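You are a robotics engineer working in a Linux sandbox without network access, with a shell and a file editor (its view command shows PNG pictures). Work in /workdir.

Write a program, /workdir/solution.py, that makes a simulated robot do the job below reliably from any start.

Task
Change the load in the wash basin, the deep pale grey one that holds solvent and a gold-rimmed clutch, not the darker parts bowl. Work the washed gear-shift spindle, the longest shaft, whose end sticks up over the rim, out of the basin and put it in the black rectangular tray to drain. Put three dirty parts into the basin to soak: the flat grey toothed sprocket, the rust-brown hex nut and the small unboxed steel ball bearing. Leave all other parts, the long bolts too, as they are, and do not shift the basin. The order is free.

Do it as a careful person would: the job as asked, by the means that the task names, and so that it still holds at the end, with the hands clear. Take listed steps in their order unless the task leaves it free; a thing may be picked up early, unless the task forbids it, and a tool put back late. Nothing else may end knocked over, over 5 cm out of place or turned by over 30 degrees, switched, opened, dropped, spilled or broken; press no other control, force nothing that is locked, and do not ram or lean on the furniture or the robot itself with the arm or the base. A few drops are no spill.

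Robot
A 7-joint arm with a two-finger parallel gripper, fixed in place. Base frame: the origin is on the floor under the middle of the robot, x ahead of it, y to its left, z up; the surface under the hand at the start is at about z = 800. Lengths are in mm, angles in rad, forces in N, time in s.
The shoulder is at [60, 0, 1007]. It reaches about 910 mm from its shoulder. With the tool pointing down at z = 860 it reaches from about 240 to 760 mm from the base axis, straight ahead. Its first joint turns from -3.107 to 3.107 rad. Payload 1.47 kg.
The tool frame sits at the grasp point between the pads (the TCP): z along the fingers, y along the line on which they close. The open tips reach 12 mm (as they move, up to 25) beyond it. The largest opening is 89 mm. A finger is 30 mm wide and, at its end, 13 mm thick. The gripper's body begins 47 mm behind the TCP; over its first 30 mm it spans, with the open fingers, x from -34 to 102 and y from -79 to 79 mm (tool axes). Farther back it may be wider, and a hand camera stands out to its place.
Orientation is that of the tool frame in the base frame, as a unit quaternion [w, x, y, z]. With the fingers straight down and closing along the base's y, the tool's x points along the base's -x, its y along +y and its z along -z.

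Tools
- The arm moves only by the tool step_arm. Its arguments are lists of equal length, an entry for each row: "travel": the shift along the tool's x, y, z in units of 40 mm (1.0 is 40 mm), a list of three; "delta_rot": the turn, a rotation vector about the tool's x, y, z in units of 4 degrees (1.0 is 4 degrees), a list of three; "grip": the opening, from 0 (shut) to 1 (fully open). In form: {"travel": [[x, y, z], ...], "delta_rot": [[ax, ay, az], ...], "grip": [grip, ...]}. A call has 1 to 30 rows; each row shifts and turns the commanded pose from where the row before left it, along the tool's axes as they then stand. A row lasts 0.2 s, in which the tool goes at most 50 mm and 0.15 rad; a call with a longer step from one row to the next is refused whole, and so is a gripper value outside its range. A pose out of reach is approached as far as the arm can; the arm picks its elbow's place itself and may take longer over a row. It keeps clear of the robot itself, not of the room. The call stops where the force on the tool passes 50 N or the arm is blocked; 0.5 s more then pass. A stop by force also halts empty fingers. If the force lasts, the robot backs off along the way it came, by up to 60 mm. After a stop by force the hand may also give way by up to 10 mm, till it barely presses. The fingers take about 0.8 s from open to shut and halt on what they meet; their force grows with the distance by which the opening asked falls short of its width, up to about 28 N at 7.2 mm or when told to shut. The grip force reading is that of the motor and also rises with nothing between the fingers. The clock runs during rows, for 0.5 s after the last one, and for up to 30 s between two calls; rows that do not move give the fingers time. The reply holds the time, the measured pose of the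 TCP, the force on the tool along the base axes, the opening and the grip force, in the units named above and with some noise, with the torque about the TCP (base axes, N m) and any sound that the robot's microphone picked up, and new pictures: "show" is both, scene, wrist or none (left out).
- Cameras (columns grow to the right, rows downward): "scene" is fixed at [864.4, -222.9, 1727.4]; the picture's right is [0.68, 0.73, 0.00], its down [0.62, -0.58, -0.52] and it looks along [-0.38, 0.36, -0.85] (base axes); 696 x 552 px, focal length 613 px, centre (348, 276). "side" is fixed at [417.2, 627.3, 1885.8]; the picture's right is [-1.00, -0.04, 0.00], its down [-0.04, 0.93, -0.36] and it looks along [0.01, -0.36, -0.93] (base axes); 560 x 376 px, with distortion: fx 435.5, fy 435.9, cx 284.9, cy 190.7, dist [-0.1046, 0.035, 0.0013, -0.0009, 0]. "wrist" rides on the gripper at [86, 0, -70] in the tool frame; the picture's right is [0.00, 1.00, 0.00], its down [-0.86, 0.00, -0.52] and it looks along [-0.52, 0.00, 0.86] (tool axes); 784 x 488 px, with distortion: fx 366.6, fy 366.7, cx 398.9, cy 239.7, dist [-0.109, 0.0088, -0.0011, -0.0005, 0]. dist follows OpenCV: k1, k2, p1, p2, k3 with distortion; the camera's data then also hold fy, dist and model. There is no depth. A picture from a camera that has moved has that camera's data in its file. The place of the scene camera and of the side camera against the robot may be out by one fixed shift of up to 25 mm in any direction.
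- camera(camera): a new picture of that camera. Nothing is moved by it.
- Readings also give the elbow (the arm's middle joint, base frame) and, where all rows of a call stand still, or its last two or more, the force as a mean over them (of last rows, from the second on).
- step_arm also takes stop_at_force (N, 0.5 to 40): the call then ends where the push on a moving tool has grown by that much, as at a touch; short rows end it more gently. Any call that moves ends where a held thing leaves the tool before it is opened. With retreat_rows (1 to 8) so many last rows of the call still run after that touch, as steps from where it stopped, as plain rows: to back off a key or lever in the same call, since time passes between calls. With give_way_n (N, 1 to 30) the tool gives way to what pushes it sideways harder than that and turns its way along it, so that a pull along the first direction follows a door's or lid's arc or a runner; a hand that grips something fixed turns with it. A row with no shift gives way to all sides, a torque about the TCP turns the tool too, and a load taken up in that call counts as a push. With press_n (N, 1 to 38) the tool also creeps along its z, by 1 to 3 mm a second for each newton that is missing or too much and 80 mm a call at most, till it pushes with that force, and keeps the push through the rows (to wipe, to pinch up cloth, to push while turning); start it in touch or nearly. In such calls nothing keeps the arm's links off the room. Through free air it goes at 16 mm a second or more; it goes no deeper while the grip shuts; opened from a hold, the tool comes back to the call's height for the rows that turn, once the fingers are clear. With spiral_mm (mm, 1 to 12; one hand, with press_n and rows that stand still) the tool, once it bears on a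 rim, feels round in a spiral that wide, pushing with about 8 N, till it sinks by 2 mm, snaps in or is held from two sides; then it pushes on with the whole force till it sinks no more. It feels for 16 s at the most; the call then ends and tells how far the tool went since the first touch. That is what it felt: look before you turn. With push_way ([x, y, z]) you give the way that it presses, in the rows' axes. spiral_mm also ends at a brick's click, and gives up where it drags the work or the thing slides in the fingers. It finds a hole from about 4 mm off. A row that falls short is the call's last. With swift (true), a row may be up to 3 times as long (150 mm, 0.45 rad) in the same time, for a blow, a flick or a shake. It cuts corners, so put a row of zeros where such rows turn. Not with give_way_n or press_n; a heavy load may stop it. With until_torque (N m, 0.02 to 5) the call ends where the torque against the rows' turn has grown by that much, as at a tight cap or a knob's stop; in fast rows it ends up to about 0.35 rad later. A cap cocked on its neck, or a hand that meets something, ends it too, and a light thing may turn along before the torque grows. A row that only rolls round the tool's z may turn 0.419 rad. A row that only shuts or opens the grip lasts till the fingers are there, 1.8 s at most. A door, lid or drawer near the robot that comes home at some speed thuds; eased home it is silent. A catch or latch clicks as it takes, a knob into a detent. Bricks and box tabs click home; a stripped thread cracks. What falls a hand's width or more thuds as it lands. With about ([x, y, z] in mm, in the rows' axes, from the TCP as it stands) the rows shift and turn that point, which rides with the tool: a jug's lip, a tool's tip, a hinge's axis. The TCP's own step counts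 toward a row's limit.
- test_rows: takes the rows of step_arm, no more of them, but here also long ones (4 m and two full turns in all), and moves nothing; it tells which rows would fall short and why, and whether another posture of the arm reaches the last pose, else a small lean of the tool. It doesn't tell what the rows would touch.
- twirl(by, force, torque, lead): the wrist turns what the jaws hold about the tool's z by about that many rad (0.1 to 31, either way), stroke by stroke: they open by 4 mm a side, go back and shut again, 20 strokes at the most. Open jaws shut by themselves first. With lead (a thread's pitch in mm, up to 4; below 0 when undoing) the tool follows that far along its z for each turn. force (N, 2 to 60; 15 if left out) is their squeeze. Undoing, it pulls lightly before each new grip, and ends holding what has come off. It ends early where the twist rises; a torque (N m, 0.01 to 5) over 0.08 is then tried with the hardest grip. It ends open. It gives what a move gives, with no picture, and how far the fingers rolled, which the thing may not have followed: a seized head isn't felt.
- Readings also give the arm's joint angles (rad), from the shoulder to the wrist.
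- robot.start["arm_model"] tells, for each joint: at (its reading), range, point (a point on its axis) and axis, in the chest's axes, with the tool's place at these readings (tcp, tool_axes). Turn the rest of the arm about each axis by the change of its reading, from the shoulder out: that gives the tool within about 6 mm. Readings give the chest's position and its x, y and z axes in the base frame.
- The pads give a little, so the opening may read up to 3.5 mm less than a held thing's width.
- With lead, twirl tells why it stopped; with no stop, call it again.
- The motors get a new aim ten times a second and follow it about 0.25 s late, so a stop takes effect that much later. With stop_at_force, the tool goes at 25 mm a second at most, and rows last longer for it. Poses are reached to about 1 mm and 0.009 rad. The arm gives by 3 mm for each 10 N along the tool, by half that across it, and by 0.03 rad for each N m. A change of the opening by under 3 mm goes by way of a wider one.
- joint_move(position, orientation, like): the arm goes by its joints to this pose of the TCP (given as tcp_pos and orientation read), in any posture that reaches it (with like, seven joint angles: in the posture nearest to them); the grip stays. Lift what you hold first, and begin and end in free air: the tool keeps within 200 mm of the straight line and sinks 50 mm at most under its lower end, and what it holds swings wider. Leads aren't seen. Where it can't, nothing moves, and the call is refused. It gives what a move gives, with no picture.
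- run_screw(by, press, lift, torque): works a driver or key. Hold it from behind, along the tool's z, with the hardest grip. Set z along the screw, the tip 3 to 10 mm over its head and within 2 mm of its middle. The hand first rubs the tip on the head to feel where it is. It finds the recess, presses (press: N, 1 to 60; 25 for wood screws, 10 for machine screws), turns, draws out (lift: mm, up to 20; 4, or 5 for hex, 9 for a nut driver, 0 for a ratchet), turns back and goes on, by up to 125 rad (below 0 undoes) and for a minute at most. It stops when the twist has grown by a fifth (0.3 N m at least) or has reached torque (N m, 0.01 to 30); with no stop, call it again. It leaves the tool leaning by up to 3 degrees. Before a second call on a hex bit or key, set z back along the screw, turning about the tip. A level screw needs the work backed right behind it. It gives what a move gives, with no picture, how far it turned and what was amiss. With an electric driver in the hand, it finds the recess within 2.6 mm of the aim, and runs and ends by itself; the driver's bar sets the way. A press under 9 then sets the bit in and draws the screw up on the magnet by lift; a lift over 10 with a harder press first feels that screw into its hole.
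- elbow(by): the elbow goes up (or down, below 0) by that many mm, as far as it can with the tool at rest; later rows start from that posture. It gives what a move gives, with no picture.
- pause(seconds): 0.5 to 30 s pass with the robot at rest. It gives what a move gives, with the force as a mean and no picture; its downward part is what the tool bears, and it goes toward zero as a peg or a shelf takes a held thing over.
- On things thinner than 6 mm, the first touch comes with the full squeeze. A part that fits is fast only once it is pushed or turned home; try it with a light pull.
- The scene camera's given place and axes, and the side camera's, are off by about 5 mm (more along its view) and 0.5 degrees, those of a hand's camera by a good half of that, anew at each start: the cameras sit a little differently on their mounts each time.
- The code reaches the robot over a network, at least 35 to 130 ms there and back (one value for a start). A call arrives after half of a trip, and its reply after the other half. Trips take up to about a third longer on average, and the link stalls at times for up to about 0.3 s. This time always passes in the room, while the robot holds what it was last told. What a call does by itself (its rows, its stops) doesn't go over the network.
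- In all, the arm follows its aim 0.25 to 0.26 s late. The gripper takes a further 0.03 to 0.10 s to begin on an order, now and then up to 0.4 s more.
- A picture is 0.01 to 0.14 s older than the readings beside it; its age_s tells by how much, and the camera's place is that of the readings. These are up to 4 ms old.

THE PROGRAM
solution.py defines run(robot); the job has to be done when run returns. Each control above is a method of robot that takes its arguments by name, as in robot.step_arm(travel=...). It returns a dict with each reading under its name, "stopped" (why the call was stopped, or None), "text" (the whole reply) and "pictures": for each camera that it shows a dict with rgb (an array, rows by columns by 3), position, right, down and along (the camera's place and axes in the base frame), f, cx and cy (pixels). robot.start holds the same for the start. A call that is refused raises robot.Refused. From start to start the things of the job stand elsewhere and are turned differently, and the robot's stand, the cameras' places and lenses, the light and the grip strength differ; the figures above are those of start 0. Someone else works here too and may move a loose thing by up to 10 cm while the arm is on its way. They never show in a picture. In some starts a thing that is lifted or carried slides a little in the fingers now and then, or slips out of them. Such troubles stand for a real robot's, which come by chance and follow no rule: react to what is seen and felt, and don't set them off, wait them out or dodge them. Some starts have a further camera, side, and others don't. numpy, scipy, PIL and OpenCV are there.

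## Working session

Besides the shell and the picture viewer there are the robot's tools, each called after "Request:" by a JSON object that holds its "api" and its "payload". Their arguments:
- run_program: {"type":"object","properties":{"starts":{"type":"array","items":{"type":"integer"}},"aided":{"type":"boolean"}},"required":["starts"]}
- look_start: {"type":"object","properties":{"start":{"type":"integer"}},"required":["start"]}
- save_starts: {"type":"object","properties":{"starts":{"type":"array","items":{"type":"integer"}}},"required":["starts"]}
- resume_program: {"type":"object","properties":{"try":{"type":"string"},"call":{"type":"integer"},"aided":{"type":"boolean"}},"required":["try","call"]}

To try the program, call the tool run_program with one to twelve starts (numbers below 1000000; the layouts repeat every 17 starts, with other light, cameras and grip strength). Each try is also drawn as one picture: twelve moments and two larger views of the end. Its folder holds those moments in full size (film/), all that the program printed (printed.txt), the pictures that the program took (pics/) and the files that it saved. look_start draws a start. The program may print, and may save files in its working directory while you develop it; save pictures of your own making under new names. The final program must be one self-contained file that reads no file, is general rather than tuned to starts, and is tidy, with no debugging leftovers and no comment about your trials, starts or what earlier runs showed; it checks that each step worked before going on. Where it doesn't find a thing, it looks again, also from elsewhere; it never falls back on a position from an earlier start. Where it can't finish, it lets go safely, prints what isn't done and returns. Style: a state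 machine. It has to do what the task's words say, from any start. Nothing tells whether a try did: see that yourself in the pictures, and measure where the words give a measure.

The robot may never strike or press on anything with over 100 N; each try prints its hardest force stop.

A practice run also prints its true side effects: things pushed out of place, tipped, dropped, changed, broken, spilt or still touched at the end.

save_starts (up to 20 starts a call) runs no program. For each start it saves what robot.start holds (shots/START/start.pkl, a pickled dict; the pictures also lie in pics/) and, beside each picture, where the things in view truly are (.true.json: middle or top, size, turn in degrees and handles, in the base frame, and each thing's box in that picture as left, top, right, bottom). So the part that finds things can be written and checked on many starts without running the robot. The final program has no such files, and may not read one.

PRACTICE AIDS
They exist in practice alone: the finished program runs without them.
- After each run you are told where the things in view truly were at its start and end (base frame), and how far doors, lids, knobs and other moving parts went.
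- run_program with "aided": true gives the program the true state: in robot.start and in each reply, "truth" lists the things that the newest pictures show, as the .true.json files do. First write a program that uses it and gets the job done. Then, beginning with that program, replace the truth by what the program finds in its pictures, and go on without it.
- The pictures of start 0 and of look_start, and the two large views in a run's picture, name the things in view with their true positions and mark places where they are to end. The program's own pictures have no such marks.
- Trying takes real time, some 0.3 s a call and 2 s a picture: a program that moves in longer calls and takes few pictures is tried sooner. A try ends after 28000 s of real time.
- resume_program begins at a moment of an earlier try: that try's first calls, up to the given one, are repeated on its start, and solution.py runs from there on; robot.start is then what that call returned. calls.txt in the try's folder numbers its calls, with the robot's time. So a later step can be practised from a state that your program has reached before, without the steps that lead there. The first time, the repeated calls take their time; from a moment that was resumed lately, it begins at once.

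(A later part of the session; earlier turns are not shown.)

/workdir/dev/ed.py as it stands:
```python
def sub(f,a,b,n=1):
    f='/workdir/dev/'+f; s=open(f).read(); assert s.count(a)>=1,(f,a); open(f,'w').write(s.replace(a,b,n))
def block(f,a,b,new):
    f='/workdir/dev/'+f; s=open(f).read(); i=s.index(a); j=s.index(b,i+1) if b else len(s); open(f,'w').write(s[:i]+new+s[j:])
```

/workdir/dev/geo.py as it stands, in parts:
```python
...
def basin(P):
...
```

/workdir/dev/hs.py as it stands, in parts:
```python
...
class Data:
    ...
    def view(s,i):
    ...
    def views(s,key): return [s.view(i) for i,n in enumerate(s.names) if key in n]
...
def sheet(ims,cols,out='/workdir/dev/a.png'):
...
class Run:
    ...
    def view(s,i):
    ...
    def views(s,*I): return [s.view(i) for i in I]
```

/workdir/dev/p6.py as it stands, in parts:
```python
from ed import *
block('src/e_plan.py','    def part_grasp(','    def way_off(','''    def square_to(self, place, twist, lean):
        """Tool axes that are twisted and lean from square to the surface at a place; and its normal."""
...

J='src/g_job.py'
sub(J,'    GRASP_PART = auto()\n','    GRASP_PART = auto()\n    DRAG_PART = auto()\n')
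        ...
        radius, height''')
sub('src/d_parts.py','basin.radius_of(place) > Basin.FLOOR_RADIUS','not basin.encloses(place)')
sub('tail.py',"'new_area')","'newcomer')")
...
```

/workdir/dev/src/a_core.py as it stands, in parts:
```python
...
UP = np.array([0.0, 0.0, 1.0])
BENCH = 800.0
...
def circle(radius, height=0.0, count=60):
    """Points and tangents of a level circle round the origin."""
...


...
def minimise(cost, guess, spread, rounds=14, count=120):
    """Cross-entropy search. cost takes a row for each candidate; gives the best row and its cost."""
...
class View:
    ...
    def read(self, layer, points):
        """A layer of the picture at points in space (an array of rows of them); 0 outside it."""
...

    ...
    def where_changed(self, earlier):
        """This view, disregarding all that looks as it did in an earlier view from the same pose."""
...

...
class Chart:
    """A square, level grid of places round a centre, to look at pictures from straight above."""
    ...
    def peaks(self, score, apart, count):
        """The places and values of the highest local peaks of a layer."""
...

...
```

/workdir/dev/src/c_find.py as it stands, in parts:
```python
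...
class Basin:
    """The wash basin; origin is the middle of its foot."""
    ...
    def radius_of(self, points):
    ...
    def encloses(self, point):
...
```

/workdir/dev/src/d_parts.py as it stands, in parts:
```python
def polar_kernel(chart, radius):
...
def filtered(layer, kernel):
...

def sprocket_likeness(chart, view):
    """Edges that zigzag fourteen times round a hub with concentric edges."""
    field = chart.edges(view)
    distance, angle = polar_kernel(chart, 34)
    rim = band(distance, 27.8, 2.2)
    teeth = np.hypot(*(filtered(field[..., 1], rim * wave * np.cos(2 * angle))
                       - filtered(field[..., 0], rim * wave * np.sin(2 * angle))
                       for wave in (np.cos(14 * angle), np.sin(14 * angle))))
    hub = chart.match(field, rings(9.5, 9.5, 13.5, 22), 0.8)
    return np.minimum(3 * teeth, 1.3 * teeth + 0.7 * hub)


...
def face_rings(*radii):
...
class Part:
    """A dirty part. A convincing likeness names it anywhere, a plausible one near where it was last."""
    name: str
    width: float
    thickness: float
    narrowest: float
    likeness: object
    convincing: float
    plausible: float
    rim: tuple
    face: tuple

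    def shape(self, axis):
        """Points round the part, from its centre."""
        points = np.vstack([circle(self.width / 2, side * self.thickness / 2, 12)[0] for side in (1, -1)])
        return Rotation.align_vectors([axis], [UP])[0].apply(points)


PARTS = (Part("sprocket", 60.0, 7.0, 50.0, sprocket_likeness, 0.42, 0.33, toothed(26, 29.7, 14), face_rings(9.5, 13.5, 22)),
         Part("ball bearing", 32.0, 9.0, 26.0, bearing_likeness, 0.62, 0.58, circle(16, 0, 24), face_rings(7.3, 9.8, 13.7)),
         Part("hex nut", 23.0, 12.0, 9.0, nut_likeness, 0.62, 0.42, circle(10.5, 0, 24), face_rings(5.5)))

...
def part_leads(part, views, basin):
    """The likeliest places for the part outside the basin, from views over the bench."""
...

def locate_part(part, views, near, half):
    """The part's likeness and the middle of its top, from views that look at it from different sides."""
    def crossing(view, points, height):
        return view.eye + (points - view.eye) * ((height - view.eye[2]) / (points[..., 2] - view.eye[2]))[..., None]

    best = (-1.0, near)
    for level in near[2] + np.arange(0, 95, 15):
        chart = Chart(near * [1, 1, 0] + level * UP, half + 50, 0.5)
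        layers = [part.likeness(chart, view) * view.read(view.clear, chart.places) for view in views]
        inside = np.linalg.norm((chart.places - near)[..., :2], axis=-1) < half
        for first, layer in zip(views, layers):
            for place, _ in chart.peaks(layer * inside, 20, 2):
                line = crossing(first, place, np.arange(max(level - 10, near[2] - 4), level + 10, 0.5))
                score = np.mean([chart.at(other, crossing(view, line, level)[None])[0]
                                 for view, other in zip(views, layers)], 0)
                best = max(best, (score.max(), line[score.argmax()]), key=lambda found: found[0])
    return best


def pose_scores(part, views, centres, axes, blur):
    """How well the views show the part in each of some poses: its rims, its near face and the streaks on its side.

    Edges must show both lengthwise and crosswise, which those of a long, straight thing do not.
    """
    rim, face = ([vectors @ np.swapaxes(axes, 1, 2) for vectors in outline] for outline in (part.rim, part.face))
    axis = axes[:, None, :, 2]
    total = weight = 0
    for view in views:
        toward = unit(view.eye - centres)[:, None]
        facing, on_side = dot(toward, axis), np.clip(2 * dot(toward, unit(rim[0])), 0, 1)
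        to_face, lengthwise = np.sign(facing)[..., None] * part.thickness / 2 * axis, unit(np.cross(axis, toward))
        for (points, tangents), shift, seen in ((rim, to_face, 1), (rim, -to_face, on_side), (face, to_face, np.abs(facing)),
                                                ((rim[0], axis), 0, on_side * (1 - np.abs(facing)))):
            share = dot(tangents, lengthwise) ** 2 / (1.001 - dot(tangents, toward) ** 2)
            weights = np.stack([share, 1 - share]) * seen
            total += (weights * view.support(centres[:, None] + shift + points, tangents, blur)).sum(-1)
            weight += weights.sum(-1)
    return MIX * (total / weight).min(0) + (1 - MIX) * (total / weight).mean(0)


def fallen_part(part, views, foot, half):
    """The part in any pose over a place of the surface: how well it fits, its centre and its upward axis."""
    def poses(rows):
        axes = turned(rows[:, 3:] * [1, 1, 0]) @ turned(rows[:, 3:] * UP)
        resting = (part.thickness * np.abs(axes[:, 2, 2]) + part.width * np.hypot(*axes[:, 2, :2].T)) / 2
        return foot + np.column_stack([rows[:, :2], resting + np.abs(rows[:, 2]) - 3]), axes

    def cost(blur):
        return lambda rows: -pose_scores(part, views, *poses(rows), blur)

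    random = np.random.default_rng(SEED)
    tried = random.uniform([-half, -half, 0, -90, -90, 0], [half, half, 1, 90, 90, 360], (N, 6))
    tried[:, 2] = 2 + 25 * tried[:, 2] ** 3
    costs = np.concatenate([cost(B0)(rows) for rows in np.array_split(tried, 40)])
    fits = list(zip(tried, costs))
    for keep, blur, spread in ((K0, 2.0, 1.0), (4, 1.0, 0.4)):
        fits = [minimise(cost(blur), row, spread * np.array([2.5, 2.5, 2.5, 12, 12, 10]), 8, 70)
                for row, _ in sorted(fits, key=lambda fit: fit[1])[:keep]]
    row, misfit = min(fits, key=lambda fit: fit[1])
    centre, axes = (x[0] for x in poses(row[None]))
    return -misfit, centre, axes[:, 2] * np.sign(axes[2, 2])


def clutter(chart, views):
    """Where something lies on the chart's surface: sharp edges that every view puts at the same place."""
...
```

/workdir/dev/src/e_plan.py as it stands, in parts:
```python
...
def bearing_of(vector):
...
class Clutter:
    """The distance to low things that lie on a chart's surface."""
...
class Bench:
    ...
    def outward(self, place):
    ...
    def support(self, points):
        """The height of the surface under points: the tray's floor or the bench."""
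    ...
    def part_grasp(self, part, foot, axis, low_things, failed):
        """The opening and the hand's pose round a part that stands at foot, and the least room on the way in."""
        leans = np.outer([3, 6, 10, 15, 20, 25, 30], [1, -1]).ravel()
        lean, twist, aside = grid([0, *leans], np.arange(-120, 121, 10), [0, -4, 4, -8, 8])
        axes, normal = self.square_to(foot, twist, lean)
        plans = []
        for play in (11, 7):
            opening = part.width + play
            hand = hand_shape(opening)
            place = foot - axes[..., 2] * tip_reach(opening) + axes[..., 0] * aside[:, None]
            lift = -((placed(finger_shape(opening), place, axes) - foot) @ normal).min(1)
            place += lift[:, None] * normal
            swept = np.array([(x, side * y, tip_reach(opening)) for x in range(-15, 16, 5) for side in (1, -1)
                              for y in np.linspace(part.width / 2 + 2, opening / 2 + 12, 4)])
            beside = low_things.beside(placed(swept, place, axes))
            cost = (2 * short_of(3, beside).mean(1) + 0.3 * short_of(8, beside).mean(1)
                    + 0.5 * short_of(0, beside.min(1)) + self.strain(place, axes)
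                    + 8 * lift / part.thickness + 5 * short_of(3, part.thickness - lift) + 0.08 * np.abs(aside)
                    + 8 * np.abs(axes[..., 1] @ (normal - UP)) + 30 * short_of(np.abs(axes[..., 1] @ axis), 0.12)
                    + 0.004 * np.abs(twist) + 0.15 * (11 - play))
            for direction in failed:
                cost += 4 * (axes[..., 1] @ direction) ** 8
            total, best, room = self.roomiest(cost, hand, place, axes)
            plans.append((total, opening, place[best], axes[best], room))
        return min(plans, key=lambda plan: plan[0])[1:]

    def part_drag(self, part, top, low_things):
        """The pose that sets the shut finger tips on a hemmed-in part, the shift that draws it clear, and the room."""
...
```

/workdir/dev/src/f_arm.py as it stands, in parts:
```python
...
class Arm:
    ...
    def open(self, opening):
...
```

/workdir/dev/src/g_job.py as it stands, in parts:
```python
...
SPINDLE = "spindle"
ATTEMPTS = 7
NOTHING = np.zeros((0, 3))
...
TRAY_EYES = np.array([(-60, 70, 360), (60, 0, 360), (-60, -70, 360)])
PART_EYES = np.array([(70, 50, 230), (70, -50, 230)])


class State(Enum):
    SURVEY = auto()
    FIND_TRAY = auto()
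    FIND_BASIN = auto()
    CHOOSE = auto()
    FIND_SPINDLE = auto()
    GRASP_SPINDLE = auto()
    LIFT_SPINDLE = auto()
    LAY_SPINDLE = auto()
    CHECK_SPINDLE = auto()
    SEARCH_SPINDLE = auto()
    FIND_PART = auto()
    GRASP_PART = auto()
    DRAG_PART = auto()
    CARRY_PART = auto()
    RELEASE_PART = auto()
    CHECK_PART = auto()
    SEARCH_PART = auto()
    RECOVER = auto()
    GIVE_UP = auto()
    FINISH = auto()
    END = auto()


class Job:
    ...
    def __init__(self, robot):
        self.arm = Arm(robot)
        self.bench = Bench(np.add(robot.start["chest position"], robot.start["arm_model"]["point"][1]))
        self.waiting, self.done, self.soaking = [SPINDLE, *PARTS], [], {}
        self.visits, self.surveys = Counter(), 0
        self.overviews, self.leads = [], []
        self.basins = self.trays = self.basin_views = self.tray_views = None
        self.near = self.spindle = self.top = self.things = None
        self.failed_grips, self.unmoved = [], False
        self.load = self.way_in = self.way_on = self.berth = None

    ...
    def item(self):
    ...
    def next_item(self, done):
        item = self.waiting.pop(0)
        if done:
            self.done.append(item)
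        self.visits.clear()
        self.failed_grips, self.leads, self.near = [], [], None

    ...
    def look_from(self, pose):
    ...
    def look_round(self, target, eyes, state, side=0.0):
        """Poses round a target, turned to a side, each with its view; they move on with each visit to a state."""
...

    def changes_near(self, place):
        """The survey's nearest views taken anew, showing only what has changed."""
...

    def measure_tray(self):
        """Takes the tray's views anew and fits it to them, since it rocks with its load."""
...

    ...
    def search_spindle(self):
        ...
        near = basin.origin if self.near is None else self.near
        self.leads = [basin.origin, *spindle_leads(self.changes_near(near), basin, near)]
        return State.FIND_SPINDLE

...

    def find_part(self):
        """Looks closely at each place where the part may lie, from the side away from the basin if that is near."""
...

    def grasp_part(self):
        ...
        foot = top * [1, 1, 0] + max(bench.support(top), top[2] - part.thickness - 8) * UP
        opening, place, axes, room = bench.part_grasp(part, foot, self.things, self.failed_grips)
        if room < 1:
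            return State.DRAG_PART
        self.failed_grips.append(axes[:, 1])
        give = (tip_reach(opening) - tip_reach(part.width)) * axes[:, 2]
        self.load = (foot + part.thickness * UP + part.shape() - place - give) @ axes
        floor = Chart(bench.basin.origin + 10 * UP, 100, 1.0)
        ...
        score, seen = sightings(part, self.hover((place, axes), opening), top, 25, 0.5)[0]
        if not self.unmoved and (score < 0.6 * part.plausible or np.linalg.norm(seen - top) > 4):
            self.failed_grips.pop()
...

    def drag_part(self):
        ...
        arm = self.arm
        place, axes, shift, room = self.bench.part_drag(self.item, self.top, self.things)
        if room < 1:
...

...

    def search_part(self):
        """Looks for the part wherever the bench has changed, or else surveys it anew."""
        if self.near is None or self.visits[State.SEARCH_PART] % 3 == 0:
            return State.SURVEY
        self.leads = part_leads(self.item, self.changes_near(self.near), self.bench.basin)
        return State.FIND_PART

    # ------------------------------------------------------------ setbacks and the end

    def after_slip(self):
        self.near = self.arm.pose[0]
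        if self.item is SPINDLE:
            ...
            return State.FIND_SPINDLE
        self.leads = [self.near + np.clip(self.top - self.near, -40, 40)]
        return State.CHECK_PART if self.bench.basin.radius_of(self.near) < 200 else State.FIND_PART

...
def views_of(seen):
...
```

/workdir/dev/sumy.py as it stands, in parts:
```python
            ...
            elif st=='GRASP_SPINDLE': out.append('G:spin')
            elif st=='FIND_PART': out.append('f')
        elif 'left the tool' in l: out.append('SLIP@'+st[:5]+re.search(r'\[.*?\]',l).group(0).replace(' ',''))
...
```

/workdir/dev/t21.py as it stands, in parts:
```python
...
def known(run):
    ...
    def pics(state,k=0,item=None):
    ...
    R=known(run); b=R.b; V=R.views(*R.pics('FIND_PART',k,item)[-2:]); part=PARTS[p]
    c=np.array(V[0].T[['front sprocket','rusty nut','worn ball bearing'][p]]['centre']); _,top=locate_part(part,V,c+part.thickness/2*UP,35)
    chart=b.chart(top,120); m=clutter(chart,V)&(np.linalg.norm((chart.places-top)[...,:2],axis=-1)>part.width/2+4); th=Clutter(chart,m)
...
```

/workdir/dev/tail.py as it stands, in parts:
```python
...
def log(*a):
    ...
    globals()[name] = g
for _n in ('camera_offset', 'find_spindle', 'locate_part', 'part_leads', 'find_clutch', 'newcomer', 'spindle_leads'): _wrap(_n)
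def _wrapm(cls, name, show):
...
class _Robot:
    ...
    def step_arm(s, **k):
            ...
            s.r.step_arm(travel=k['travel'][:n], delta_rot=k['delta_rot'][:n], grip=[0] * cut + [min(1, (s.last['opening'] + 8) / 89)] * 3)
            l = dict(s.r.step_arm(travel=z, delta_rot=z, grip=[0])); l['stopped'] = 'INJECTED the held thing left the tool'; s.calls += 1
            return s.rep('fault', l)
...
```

```bash
cd /workdir/dev; python - <<'E'
from ed import *
f='src/d_parts.py'
sub(f,'MIX * (total / weight).min(0) + (1 - MIX) * (total / weight).mean(0)','0.6 * (total / weight).min(0) + 0.4 * (total / weight).mean(0)')
block(f,'    random = np.random.default_rng(SEED)','    row, misfit = min(fits','''    tried = np.random.default_rng(0).uniform([-half, -half, 0, -90, -90, 0], [half, half, 1, 90, 90, 360], (15000, 6))
    tried[:, 2] = 2 + 25 * tried[:, 2] ** 3
    fits = list(zip(tried, np.concatenate([cost(2.5)(rows) for rows in np.array_split(tried, 40)])))
    for keep, blur, spread in ((24, 2.5, 1.0), (8, 1.6, 1.0), (3, 1.0, 0.4)):
        fits = [minimise(cost(blur), row, spread * np.array([2.5, 2.5, 2.5, 12, 12, 10]), 7, 70)
                for row, _ in sorted(fits, key=lambda fit: fit[1])[:keep]]
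''')
sub(f,'def locate_part','''def changed_spots(part, changes, basin, near):
    """Places outside the basin where views agree on a change of the part's size; those near a place count most."""
    chart = Chart(near * [1, 1, 0] + (BENCH + 15) * UP, 400, 2.0)
    votes = np.mean([view.read(view.clear, chart.places) for view in changes], 0) ** 2
    disc = polar_kernel(chart, part.width / 2)[0] < part.width / 2
    distance = np.linalg.norm((chart.places - near)[..., :2], axis=-1)
    score = filtered(votes, disc / disc.sum()) / (1 + distance / 200) * (basin.radius_of(chart.places) > Basin.RIM - 20)
    return [place for place, value in chart.peaks(score, 50, 4) if value > 0.05]


def locate_part''')
E
cat > t54.py <<'E'
from t21 import *
ims=[]
NM={'sprocket':'front sprocket','ball bearing':'worn ball bearing','hex nut':'rusty nut'}
for d in sorted(glob.glob('/workdir/runs/01[0-6]*/log.txt')):
    run=d.split('/')[-2]; L=open(d).read()
    for part in PARTS:
        m=re.search(r'SEARCH_PART \S+ '+part.name,L)
        if not m: continue
        try: R=known(run)
        except Exception as e: print(run,e); continue
        I=R.pics('SEARCH_PART',0,part.name)
        if len(I)<4: continue
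        O=R.views(*range(6)); V=R.views(*I); C=[v.where_changed(min(O,key=lambda o:np.linalg.norm(o.eye-v.eye))) for v in V]
        slip=[l for l in L[:m.start()].split('\n') if 'left the tool' in l or re.search(r'op 0\.\d',l)][-1]; near=np.array(eval(re.search(r'\[.*?\]',slip).group(0)))
        t=[v.T[NM[part.name]]['centre'] for v in V if NM[part.name] in v.T] or [[313,128,816]]
        S=changed_spots(part,C,R.b.basin,near); print(run,part.name,near,t[0],[(s-t[0])[:2].round().tolist() for s in S],flush=True)
        ch=Chart(near*[1,1,0]+815*UP,400,2.); im=(np.mean([v.read(v.clear,ch.places) for v in C],0)*255).astype('u1'); im=np.dstack([im]*3)
        cv2.circle(im,tuple(((t[0]-ch.places[0,0])[:2]/2).astype(int).tolist()),15,(0,0,255)); ims.append(im[::-1])
sheet(ims,4)
E
python t54.py
```

```text
010_start7 ball bearing [240.1 122.2 824.7] [303.0, 171.0, 804.0] [[167.0, 137.0], [257.0, 111.0], [-59.0, -49.0], [149.0, 47.0]]
011_start12 hex nut [578.5 332.6 938. ] [641.0, 211.0, 806.0] [[-44.0, 216.0], [-6.0, 2.0], [-178.0, 168.0], [52.0, 40.0]]
011_start13 sprocket [531.8 237.1 938.4] [529.0, 235.0, 831.0] [[3.0, 2.0], [-95.0, -90.0], [67.0, 216.0], [367.0, -36.0]]
011_start13 ball bearing [655.4 109.3 955.4] [697.0, 176.0, 804.0] [[-180.0, -127.0], [-240.0, -69.0], [-72.0, -47.0], [-254.0, -107.0]]
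011_start15 sprocket [608.1 255.6 943.5] [558.0, 248.0, 826.0] [[18.0, -0.0], [-100.0, 50.0], [-132.0, -52.0], [32.0, 258.0]]
011_start4 sprocket [685.7 255.8 950.5] [689.0, 256.0, 895.0] [[-231.0, 92.0], [-307.0, 8.0], [-89.0, 212.0], [-139.0, 118.0]]
011_start4 ball bearing [531.3 228.9 939.7] [526.0, 347.0, 818.0] [[-59.0, -332.0], [-11.0, -402.0], [-23.0, -180.0], [-83.0, -168.0]]
011_start4 hex nut [537.2 278.  942.3] [515.0, 312.0, 826.0] [[-6.0, -264.0], [-40.0, -292.0], [-78.0, -302.0], [92.0, -302.0]]
012_start12 sprocket [580.7 410.9 897.9] [684.0, 285.0, 830.0] [[51.0, 110.0], [-9.0, 10.0], [-195.0, 66.0], [213.0, -30.0]]
012_start12 hex nut [768.4 197.5 954.3] [738.0, 266.0, 847.0] [[-26.0, -108.0], [-36.0, -44.0], [-296.0, -162.0], [-268.0, -174.0]]
012_start13 sprocket [410.1 251.  934.2] [705.0, 225.0, 895.0] [[-247.0, 26.0], [-57.0, -84.0], [-259.0, -74.0], [-267.0, -104.0]]
012_start15 sprocket [612.8 294.3 940.6] [667.0, 350.0, 803.0] [[-130.0, -36.0], [-12.0, -4.0], [-210.0, -52.0], [-76.0, 154.0]]
012_start15 ball bearing [722.5 149.4 940.9] [674.0, 255.0, 804.0] [[-132.0, 20.0], [-210.0, 28.0], [-70.0, 240.0], [-74.0, -42.0]]
014_start12 sprocket [681.7 277.8 934.5] [682.0, 282.0, 815.0] [[-20.0, -6.0], [214.0, -26.0], [118.0, 110.0]]
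014_start15 sprocket [649.1 233.  943.1] [602.0, 262.0, 844.0] [[7.0, -13.0], [-145.0, 35.0], [-55.0, 31.0], [-9.0, 241.0]]
014_start15 ball bearing [719.  147.6 944.2] [695.0, 240.0, 804.0] [[-224.0, -274.0], [-68.0, -90.0], [-220.0, -320.0], [-144.0, -140.0]]
014_start6 ball bearing [690.1 181.7 953.1] [668.0, 162.0, 816.0] [[2.0, -2.0], [-34.0, 50.0], [-64.0, 214.0], [-224.0, 54.0]]
014_start6 hex nut [702.7 238.2 953.1] [623.0, 227.0, 806.0] [[-158.0, -129.0], [28.0, 89.0], [-22.0, -29.0], [2.0, -75.0]]
016_start39 ball bearing [316.5  96.8 938.2] [313, 128, 816] [[154.0, 133.0], [234.0, 99.0], [134.0, 41.0], [4.0, -9.0]]
```

View /workdir/dev/a.png

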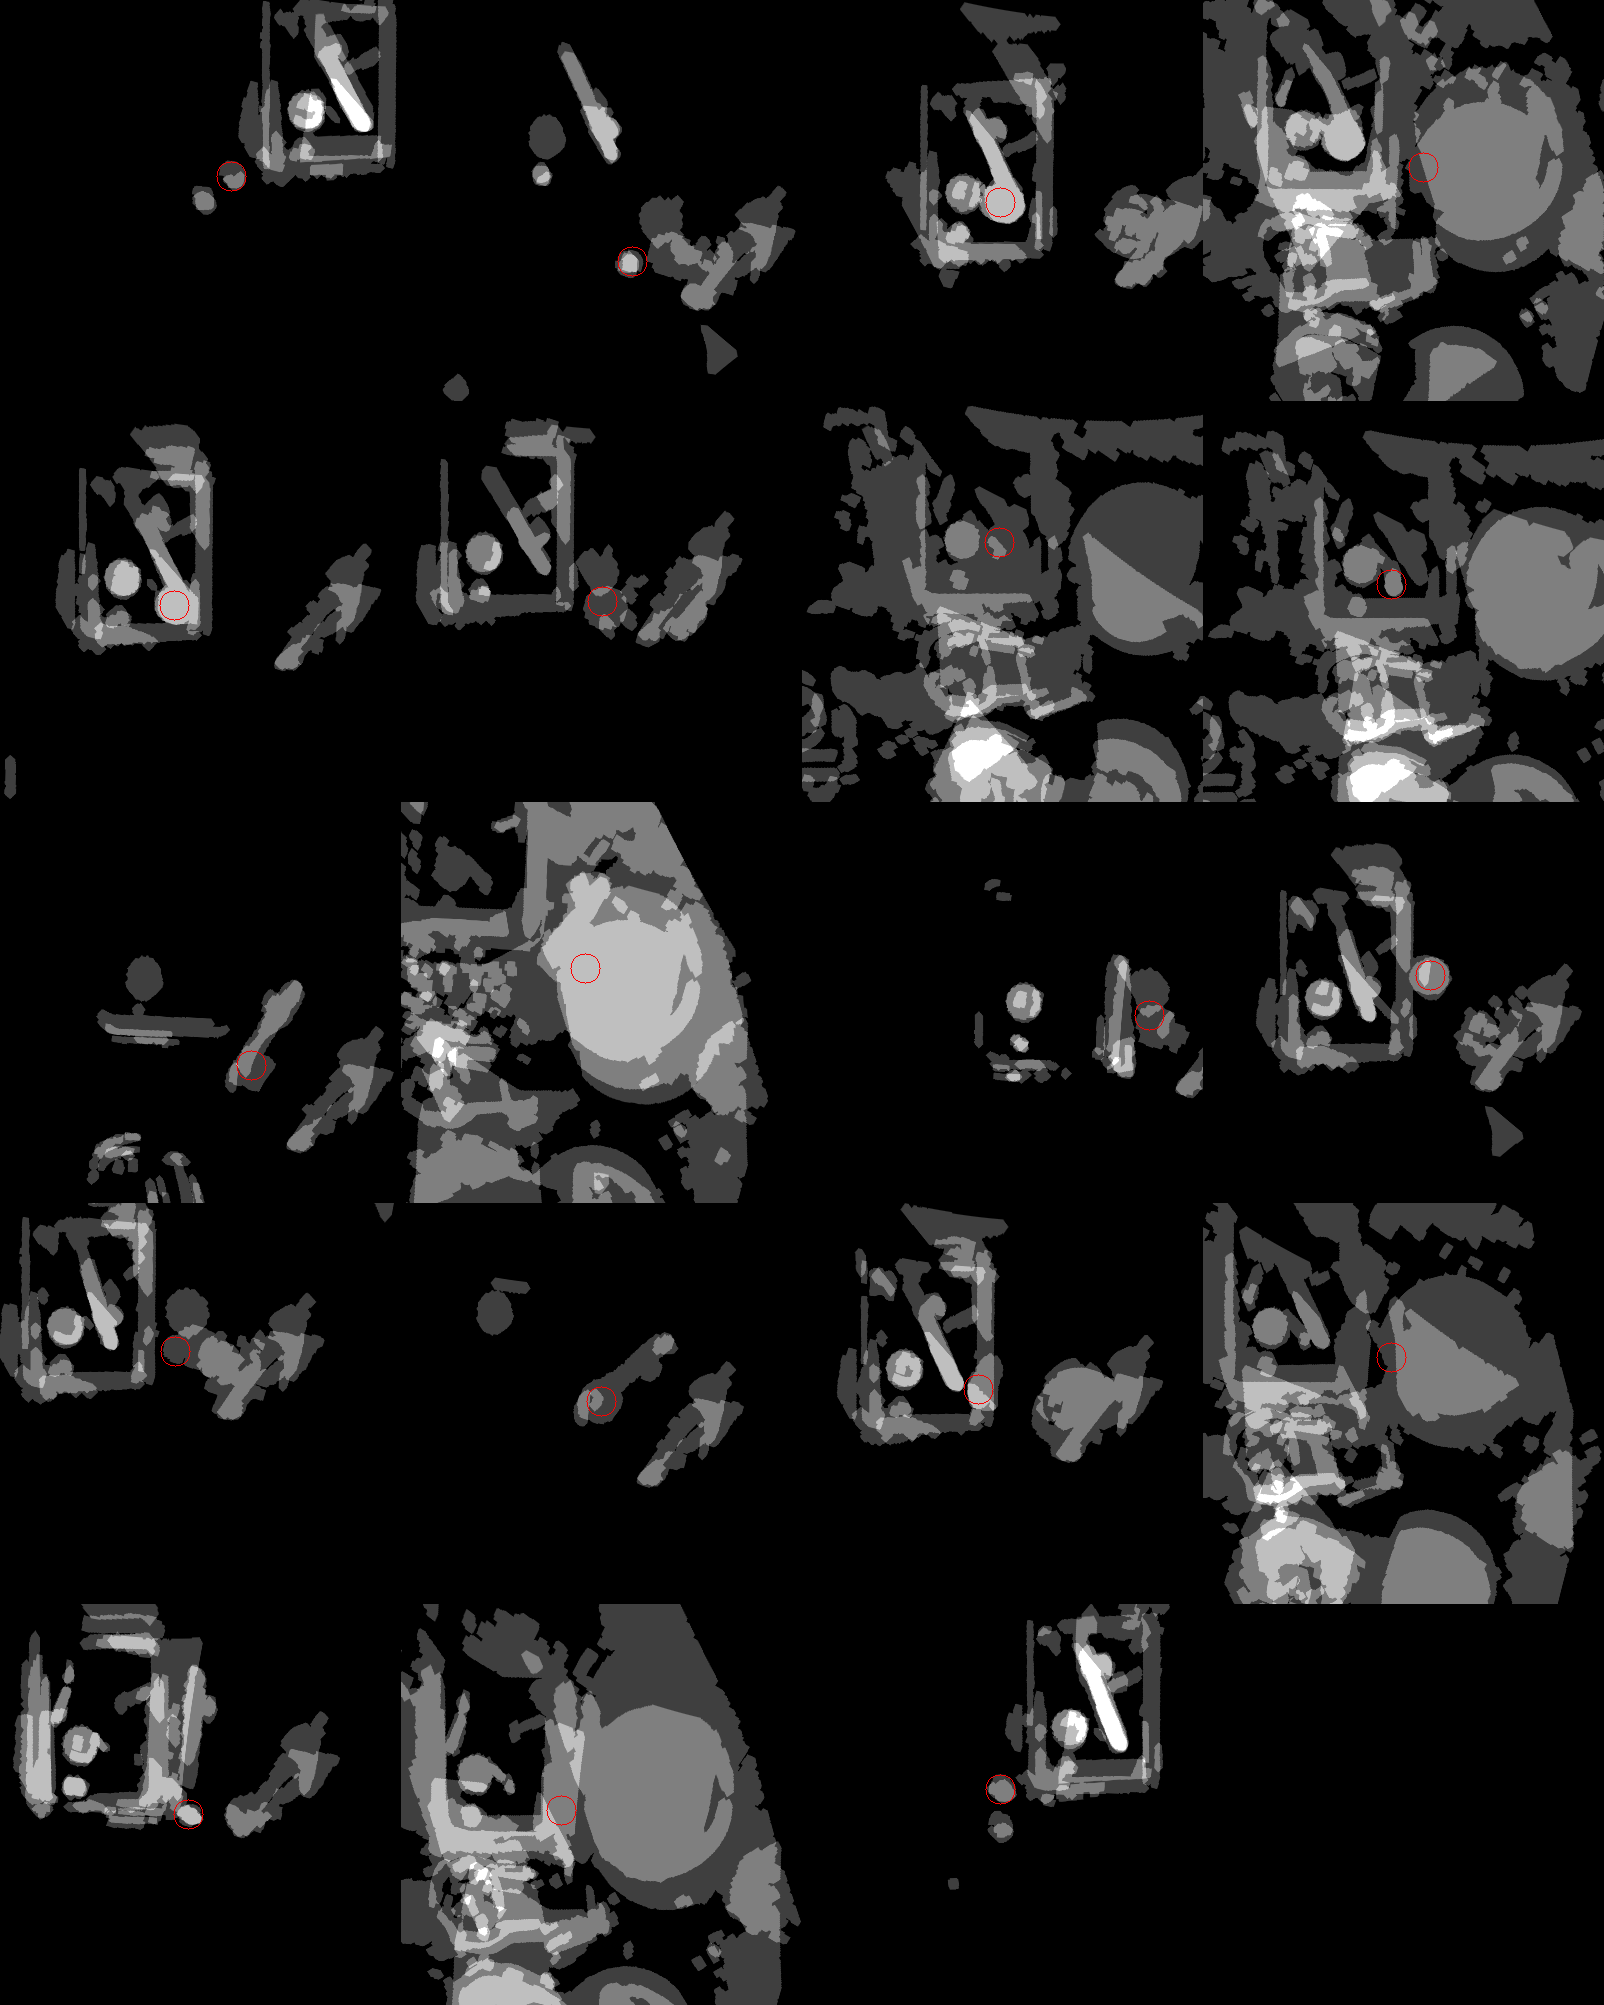

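```bash
cd /workdir/dev; python - <<'E'
from ed import *
f='src/d_parts.py'
block(f,'def changed_spots','def locate_part','''def changed_spots(part, changes, basin, near):
    """Places outside the basin where views agree on a change of the part's size; those near a place count most."""
    chart = Chart(near * [1, 1, 0] + (BENCH + 15) * UP, 400, 2.0)
    disc = polar_kernel(chart, part.width / 2)[0] < part.width / 2
    votes = sum(view.read(cv2.erode(view.clear, np.ones((9, 9))), chart.places) for view in changes)
    voters = sum(view.read(np.ones_like(view.clear), chart.places) for view in changes)
    distance = np.linalg.norm((chart.places - near)[..., :2], axis=-1)
    score = filtered((votes / (voters + 1)) ** 2, disc / disc.sum()) / (1 + distance / 200)
    outside = basin.radius_of(chart.places) > Basin.RIM - 20
    return [place for place, value in chart.peaks(score * outside, 50, 4) if value > 0.02]


''')
sub(f,'''    rim: tuple
    face: tuple
''','''    rim: tuple = None
    face: tuple = None
''')
sub(f,', circle(10.5, 0, 24), face_rings(5.5)))','))')
sub(f,'''one near where it was last."""
    name''','''one near where it was last.

    A part whose likeness holds only while it lies flat has the outlines of its rim and its face as well.
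    """
    name''')
f='src/g_job.py'
sub(f,'ATTEMPTS = 7','ATTEMPTS = 9')
sub(f,'''(70, -50, 230)])
''','''(70, -50, 230)])
FALLEN_PART_EYES = np.array([(-10, -140, 220), (-70, 0, 230), (-10, 140, 220), (150, 0, 220)])
''')
sub(f,'    FIND_PART = auto()\n','    FIND_PART = auto()\n    FIND_FALLEN_PART = auto()\n')
sub(f,'''        self.overviews, self.leads = [], []
''','''        self.overviews, self.before_grasp, self.leads, self.spots = [], [], [], []
''')
sub(f,'''self.basin_views = self.tray_views = None
        self.near = self.spindle = self.top = self.things = None
        self.failed_grips, self.unmoved = [], False
''','''self.basin_views = self.tray_views = self.part_views = None
        self.near = self.spindle = self.centre = self.axis = self.things = None
        self.failed_grips, self.confirmed = [], False
''')
sub(f,"self.failed_grips, self.leads, self.near = [], [], None","self.failed_grips, self.before_grasp, self.leads, self.spots, self.near = [], [], [], [], None")
block(f,'    def changes_near','    def measure_tray','''    def changes_near(self, place, seen):
        """Those of some earlier views that are nearest to a place, taken anew and showing only what has changed."""
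        nearest = sorted(seen, key=lambda pair: np.linalg.norm((pair[1].eye - place)[:2]))
        return [self.look_from(pose).where_changed(earlier) for pose, earlier in nearest[:5]]

''')
sub(f,'self.changes_near(near), basin','self.changes_near(near, self.overviews), basin')
block(f,'    def find_part','        opening, place, axes, room = bench.part_grasp','''    def look_at_part(self, lead, eyes, state):
        """Views round a place, from the side away from the basin if that is near; and the surface there."""
        bench = self.bench
        foot = lead * [1, 1, 0] + bench.support(lead) * UP
        side = bearing_of(foot - bench.basin.origin) - bench.outward(foot) if bench.basin.radius_of(foot) < 190 else 0.0
        self.part_views = self.look_round(foot + self.item.thickness * UP, eyes, state, side)
        return views_of(self.part_views), foot

    def note_part(self, centre, axis):
        """Notes how the part lies and what lies round it, and tells how to get hold of it."""
        if self.near is None or np.linalg.norm(centre - self.near) > 15:
            self.failed_grips = []
        self.centre, self.axis, self.near, self.leads = centre, axis, centre, [centre]
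        chart = self.bench.chart(centre, 75)
        beside = np.linalg.norm((chart.places - centre)[..., :2], axis=-1) > self.item.width / 2 + 5
        self.things = Clutter(chart, clutter(chart, views_of(self.part_views)) & beside)
        return State.GRASP_PART if len(self.failed_grips) < 3 else State.DRAG_PART

    def find_part(self):
        """Looks closely at each place where the part may lie flat."""
        part, bench = self.item, self.bench
        while self.leads:
            lead = self.leads.pop(0)
            if self.near is None or bench.support(lead) > BENCH:
                self.measure_tray()
            views, foot = self.look_at_part(lead, PART_EYES, State.FIND_PART)
            score, top = locate_part(part, views, foot + part.thickness * UP, 35 if self.near is None else 110)
            centre = top - part.thickness / 2 * UP
            moved = np.inf if self.near is None else np.linalg.norm(centre - self.near)
            if score > (part.plausible if moved < 250 else part.convincing) and not bench.basin.encloses(centre):
                self.confirmed = moved < 3
                state = self.note_part(centre, UP)
                return state if np.linalg.norm((centre - foot)[:2]) < 35 else State.FIND_PART
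        return State.FIND_FALLEN_PART if self.spots and part.rim else State.SEARCH_PART

    def find_fallen_part(self):
        """Looks from four sides at each spot where the part may stand on edge or lean on something."""
        while self.spots:
            views, foot = self.look_at_part(self.spots.pop(0), FALLEN_PART_EYES, State.FIND_FALLEN_PART)
            score, centre, axis = fallen_part(self.item, views, foot, 22)
            if score > 0.21 and not self.bench.basin.encloses(centre):
                self.spots, self.confirmed = [centre], True
                return self.note_part(centre, axis)
        return State.SEARCH_PART

    def grasp_part(self):
        arm, bench, part, centre = self.arm, self.bench, self.item, self.centre
        top = centre + part.thickness / 2 * UP
        foot = centre * [1, 1, 0] + max(bench.support(centre), top[2] - part.thickness - 8) * UP
''')
sub(f,'bench.part_grasp(part, foot, self.things','bench.part_grasp(part, foot, self.axis, self.things')
sub(f,'''        self.failed_grips.append(axes[:, 1])
''','''        self.failed_grips.append(axes[:, 1])
        self.before_grasp = self.part_views + self.tray_views + self.basin_views
''')
sub(f,'(foot + part.thickness * UP + part.shape() - place - give)','(centre + part.shape(self.axis) - place - give)')
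sub(f,'if not self.unmoved and','if not self.confirmed and')
sub(f,'self.bench.part_drag(self.item, self.top, self.things)','self.bench.part_drag(self.item, self.centre + self.item.thickness / 2 * UP, self.things)')
block(f,'    def search_part','    # ---','''    def search_part(self):
        """Looks for the part where things have changed since the grasp, or since the survey; else surveys anew."""
        turn = self.visits[State.SEARCH_PART] % 3
        if self.near is None or turn == 0:
            return State.SURVEY
        changes = self.changes_near(self.near, self.before_grasp if turn == 1 and self.before_grasp else self.overviews)
        self.leads = part_leads(self.item, changes, self.bench.basin)
        self.spots = changed_spots(self.item, changes, self.bench.basin, self.near)
        return State.FIND_PART

''')
sub(f,"        self.leads = [self.near + np.clip(self.top - self.near, -40, 40)]\n","        self.leads, self.spots = [self.near + np.clip(self.centre - self.near, -40, 40)], []\n        del self.visits[State.SEARCH_PART]\n")
sub('src/e_plan.py','[0, -4, 4, -8, 8])','[0, -4, 4, -8, 8, -11, 11])')
sub('src/e_plan.py','+ 0.08 * np.abs(aside)','+ 0.01 * aside ** 2')
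sub('tail.py',"'spindle_leads')","'spindle_leads', 'changed_spots', 'fallen_part')")
sub('sumy.py',"elif st=='FIND_PART'","elif st=='FIND_FALLEN_PART': out.append('FALLEN')\n            elif st=='FIND_PART'")
E
grep -n "self.top\|unmoved" src/*; ./build.sh
```

```text
1909 /workdir/solution.py
```

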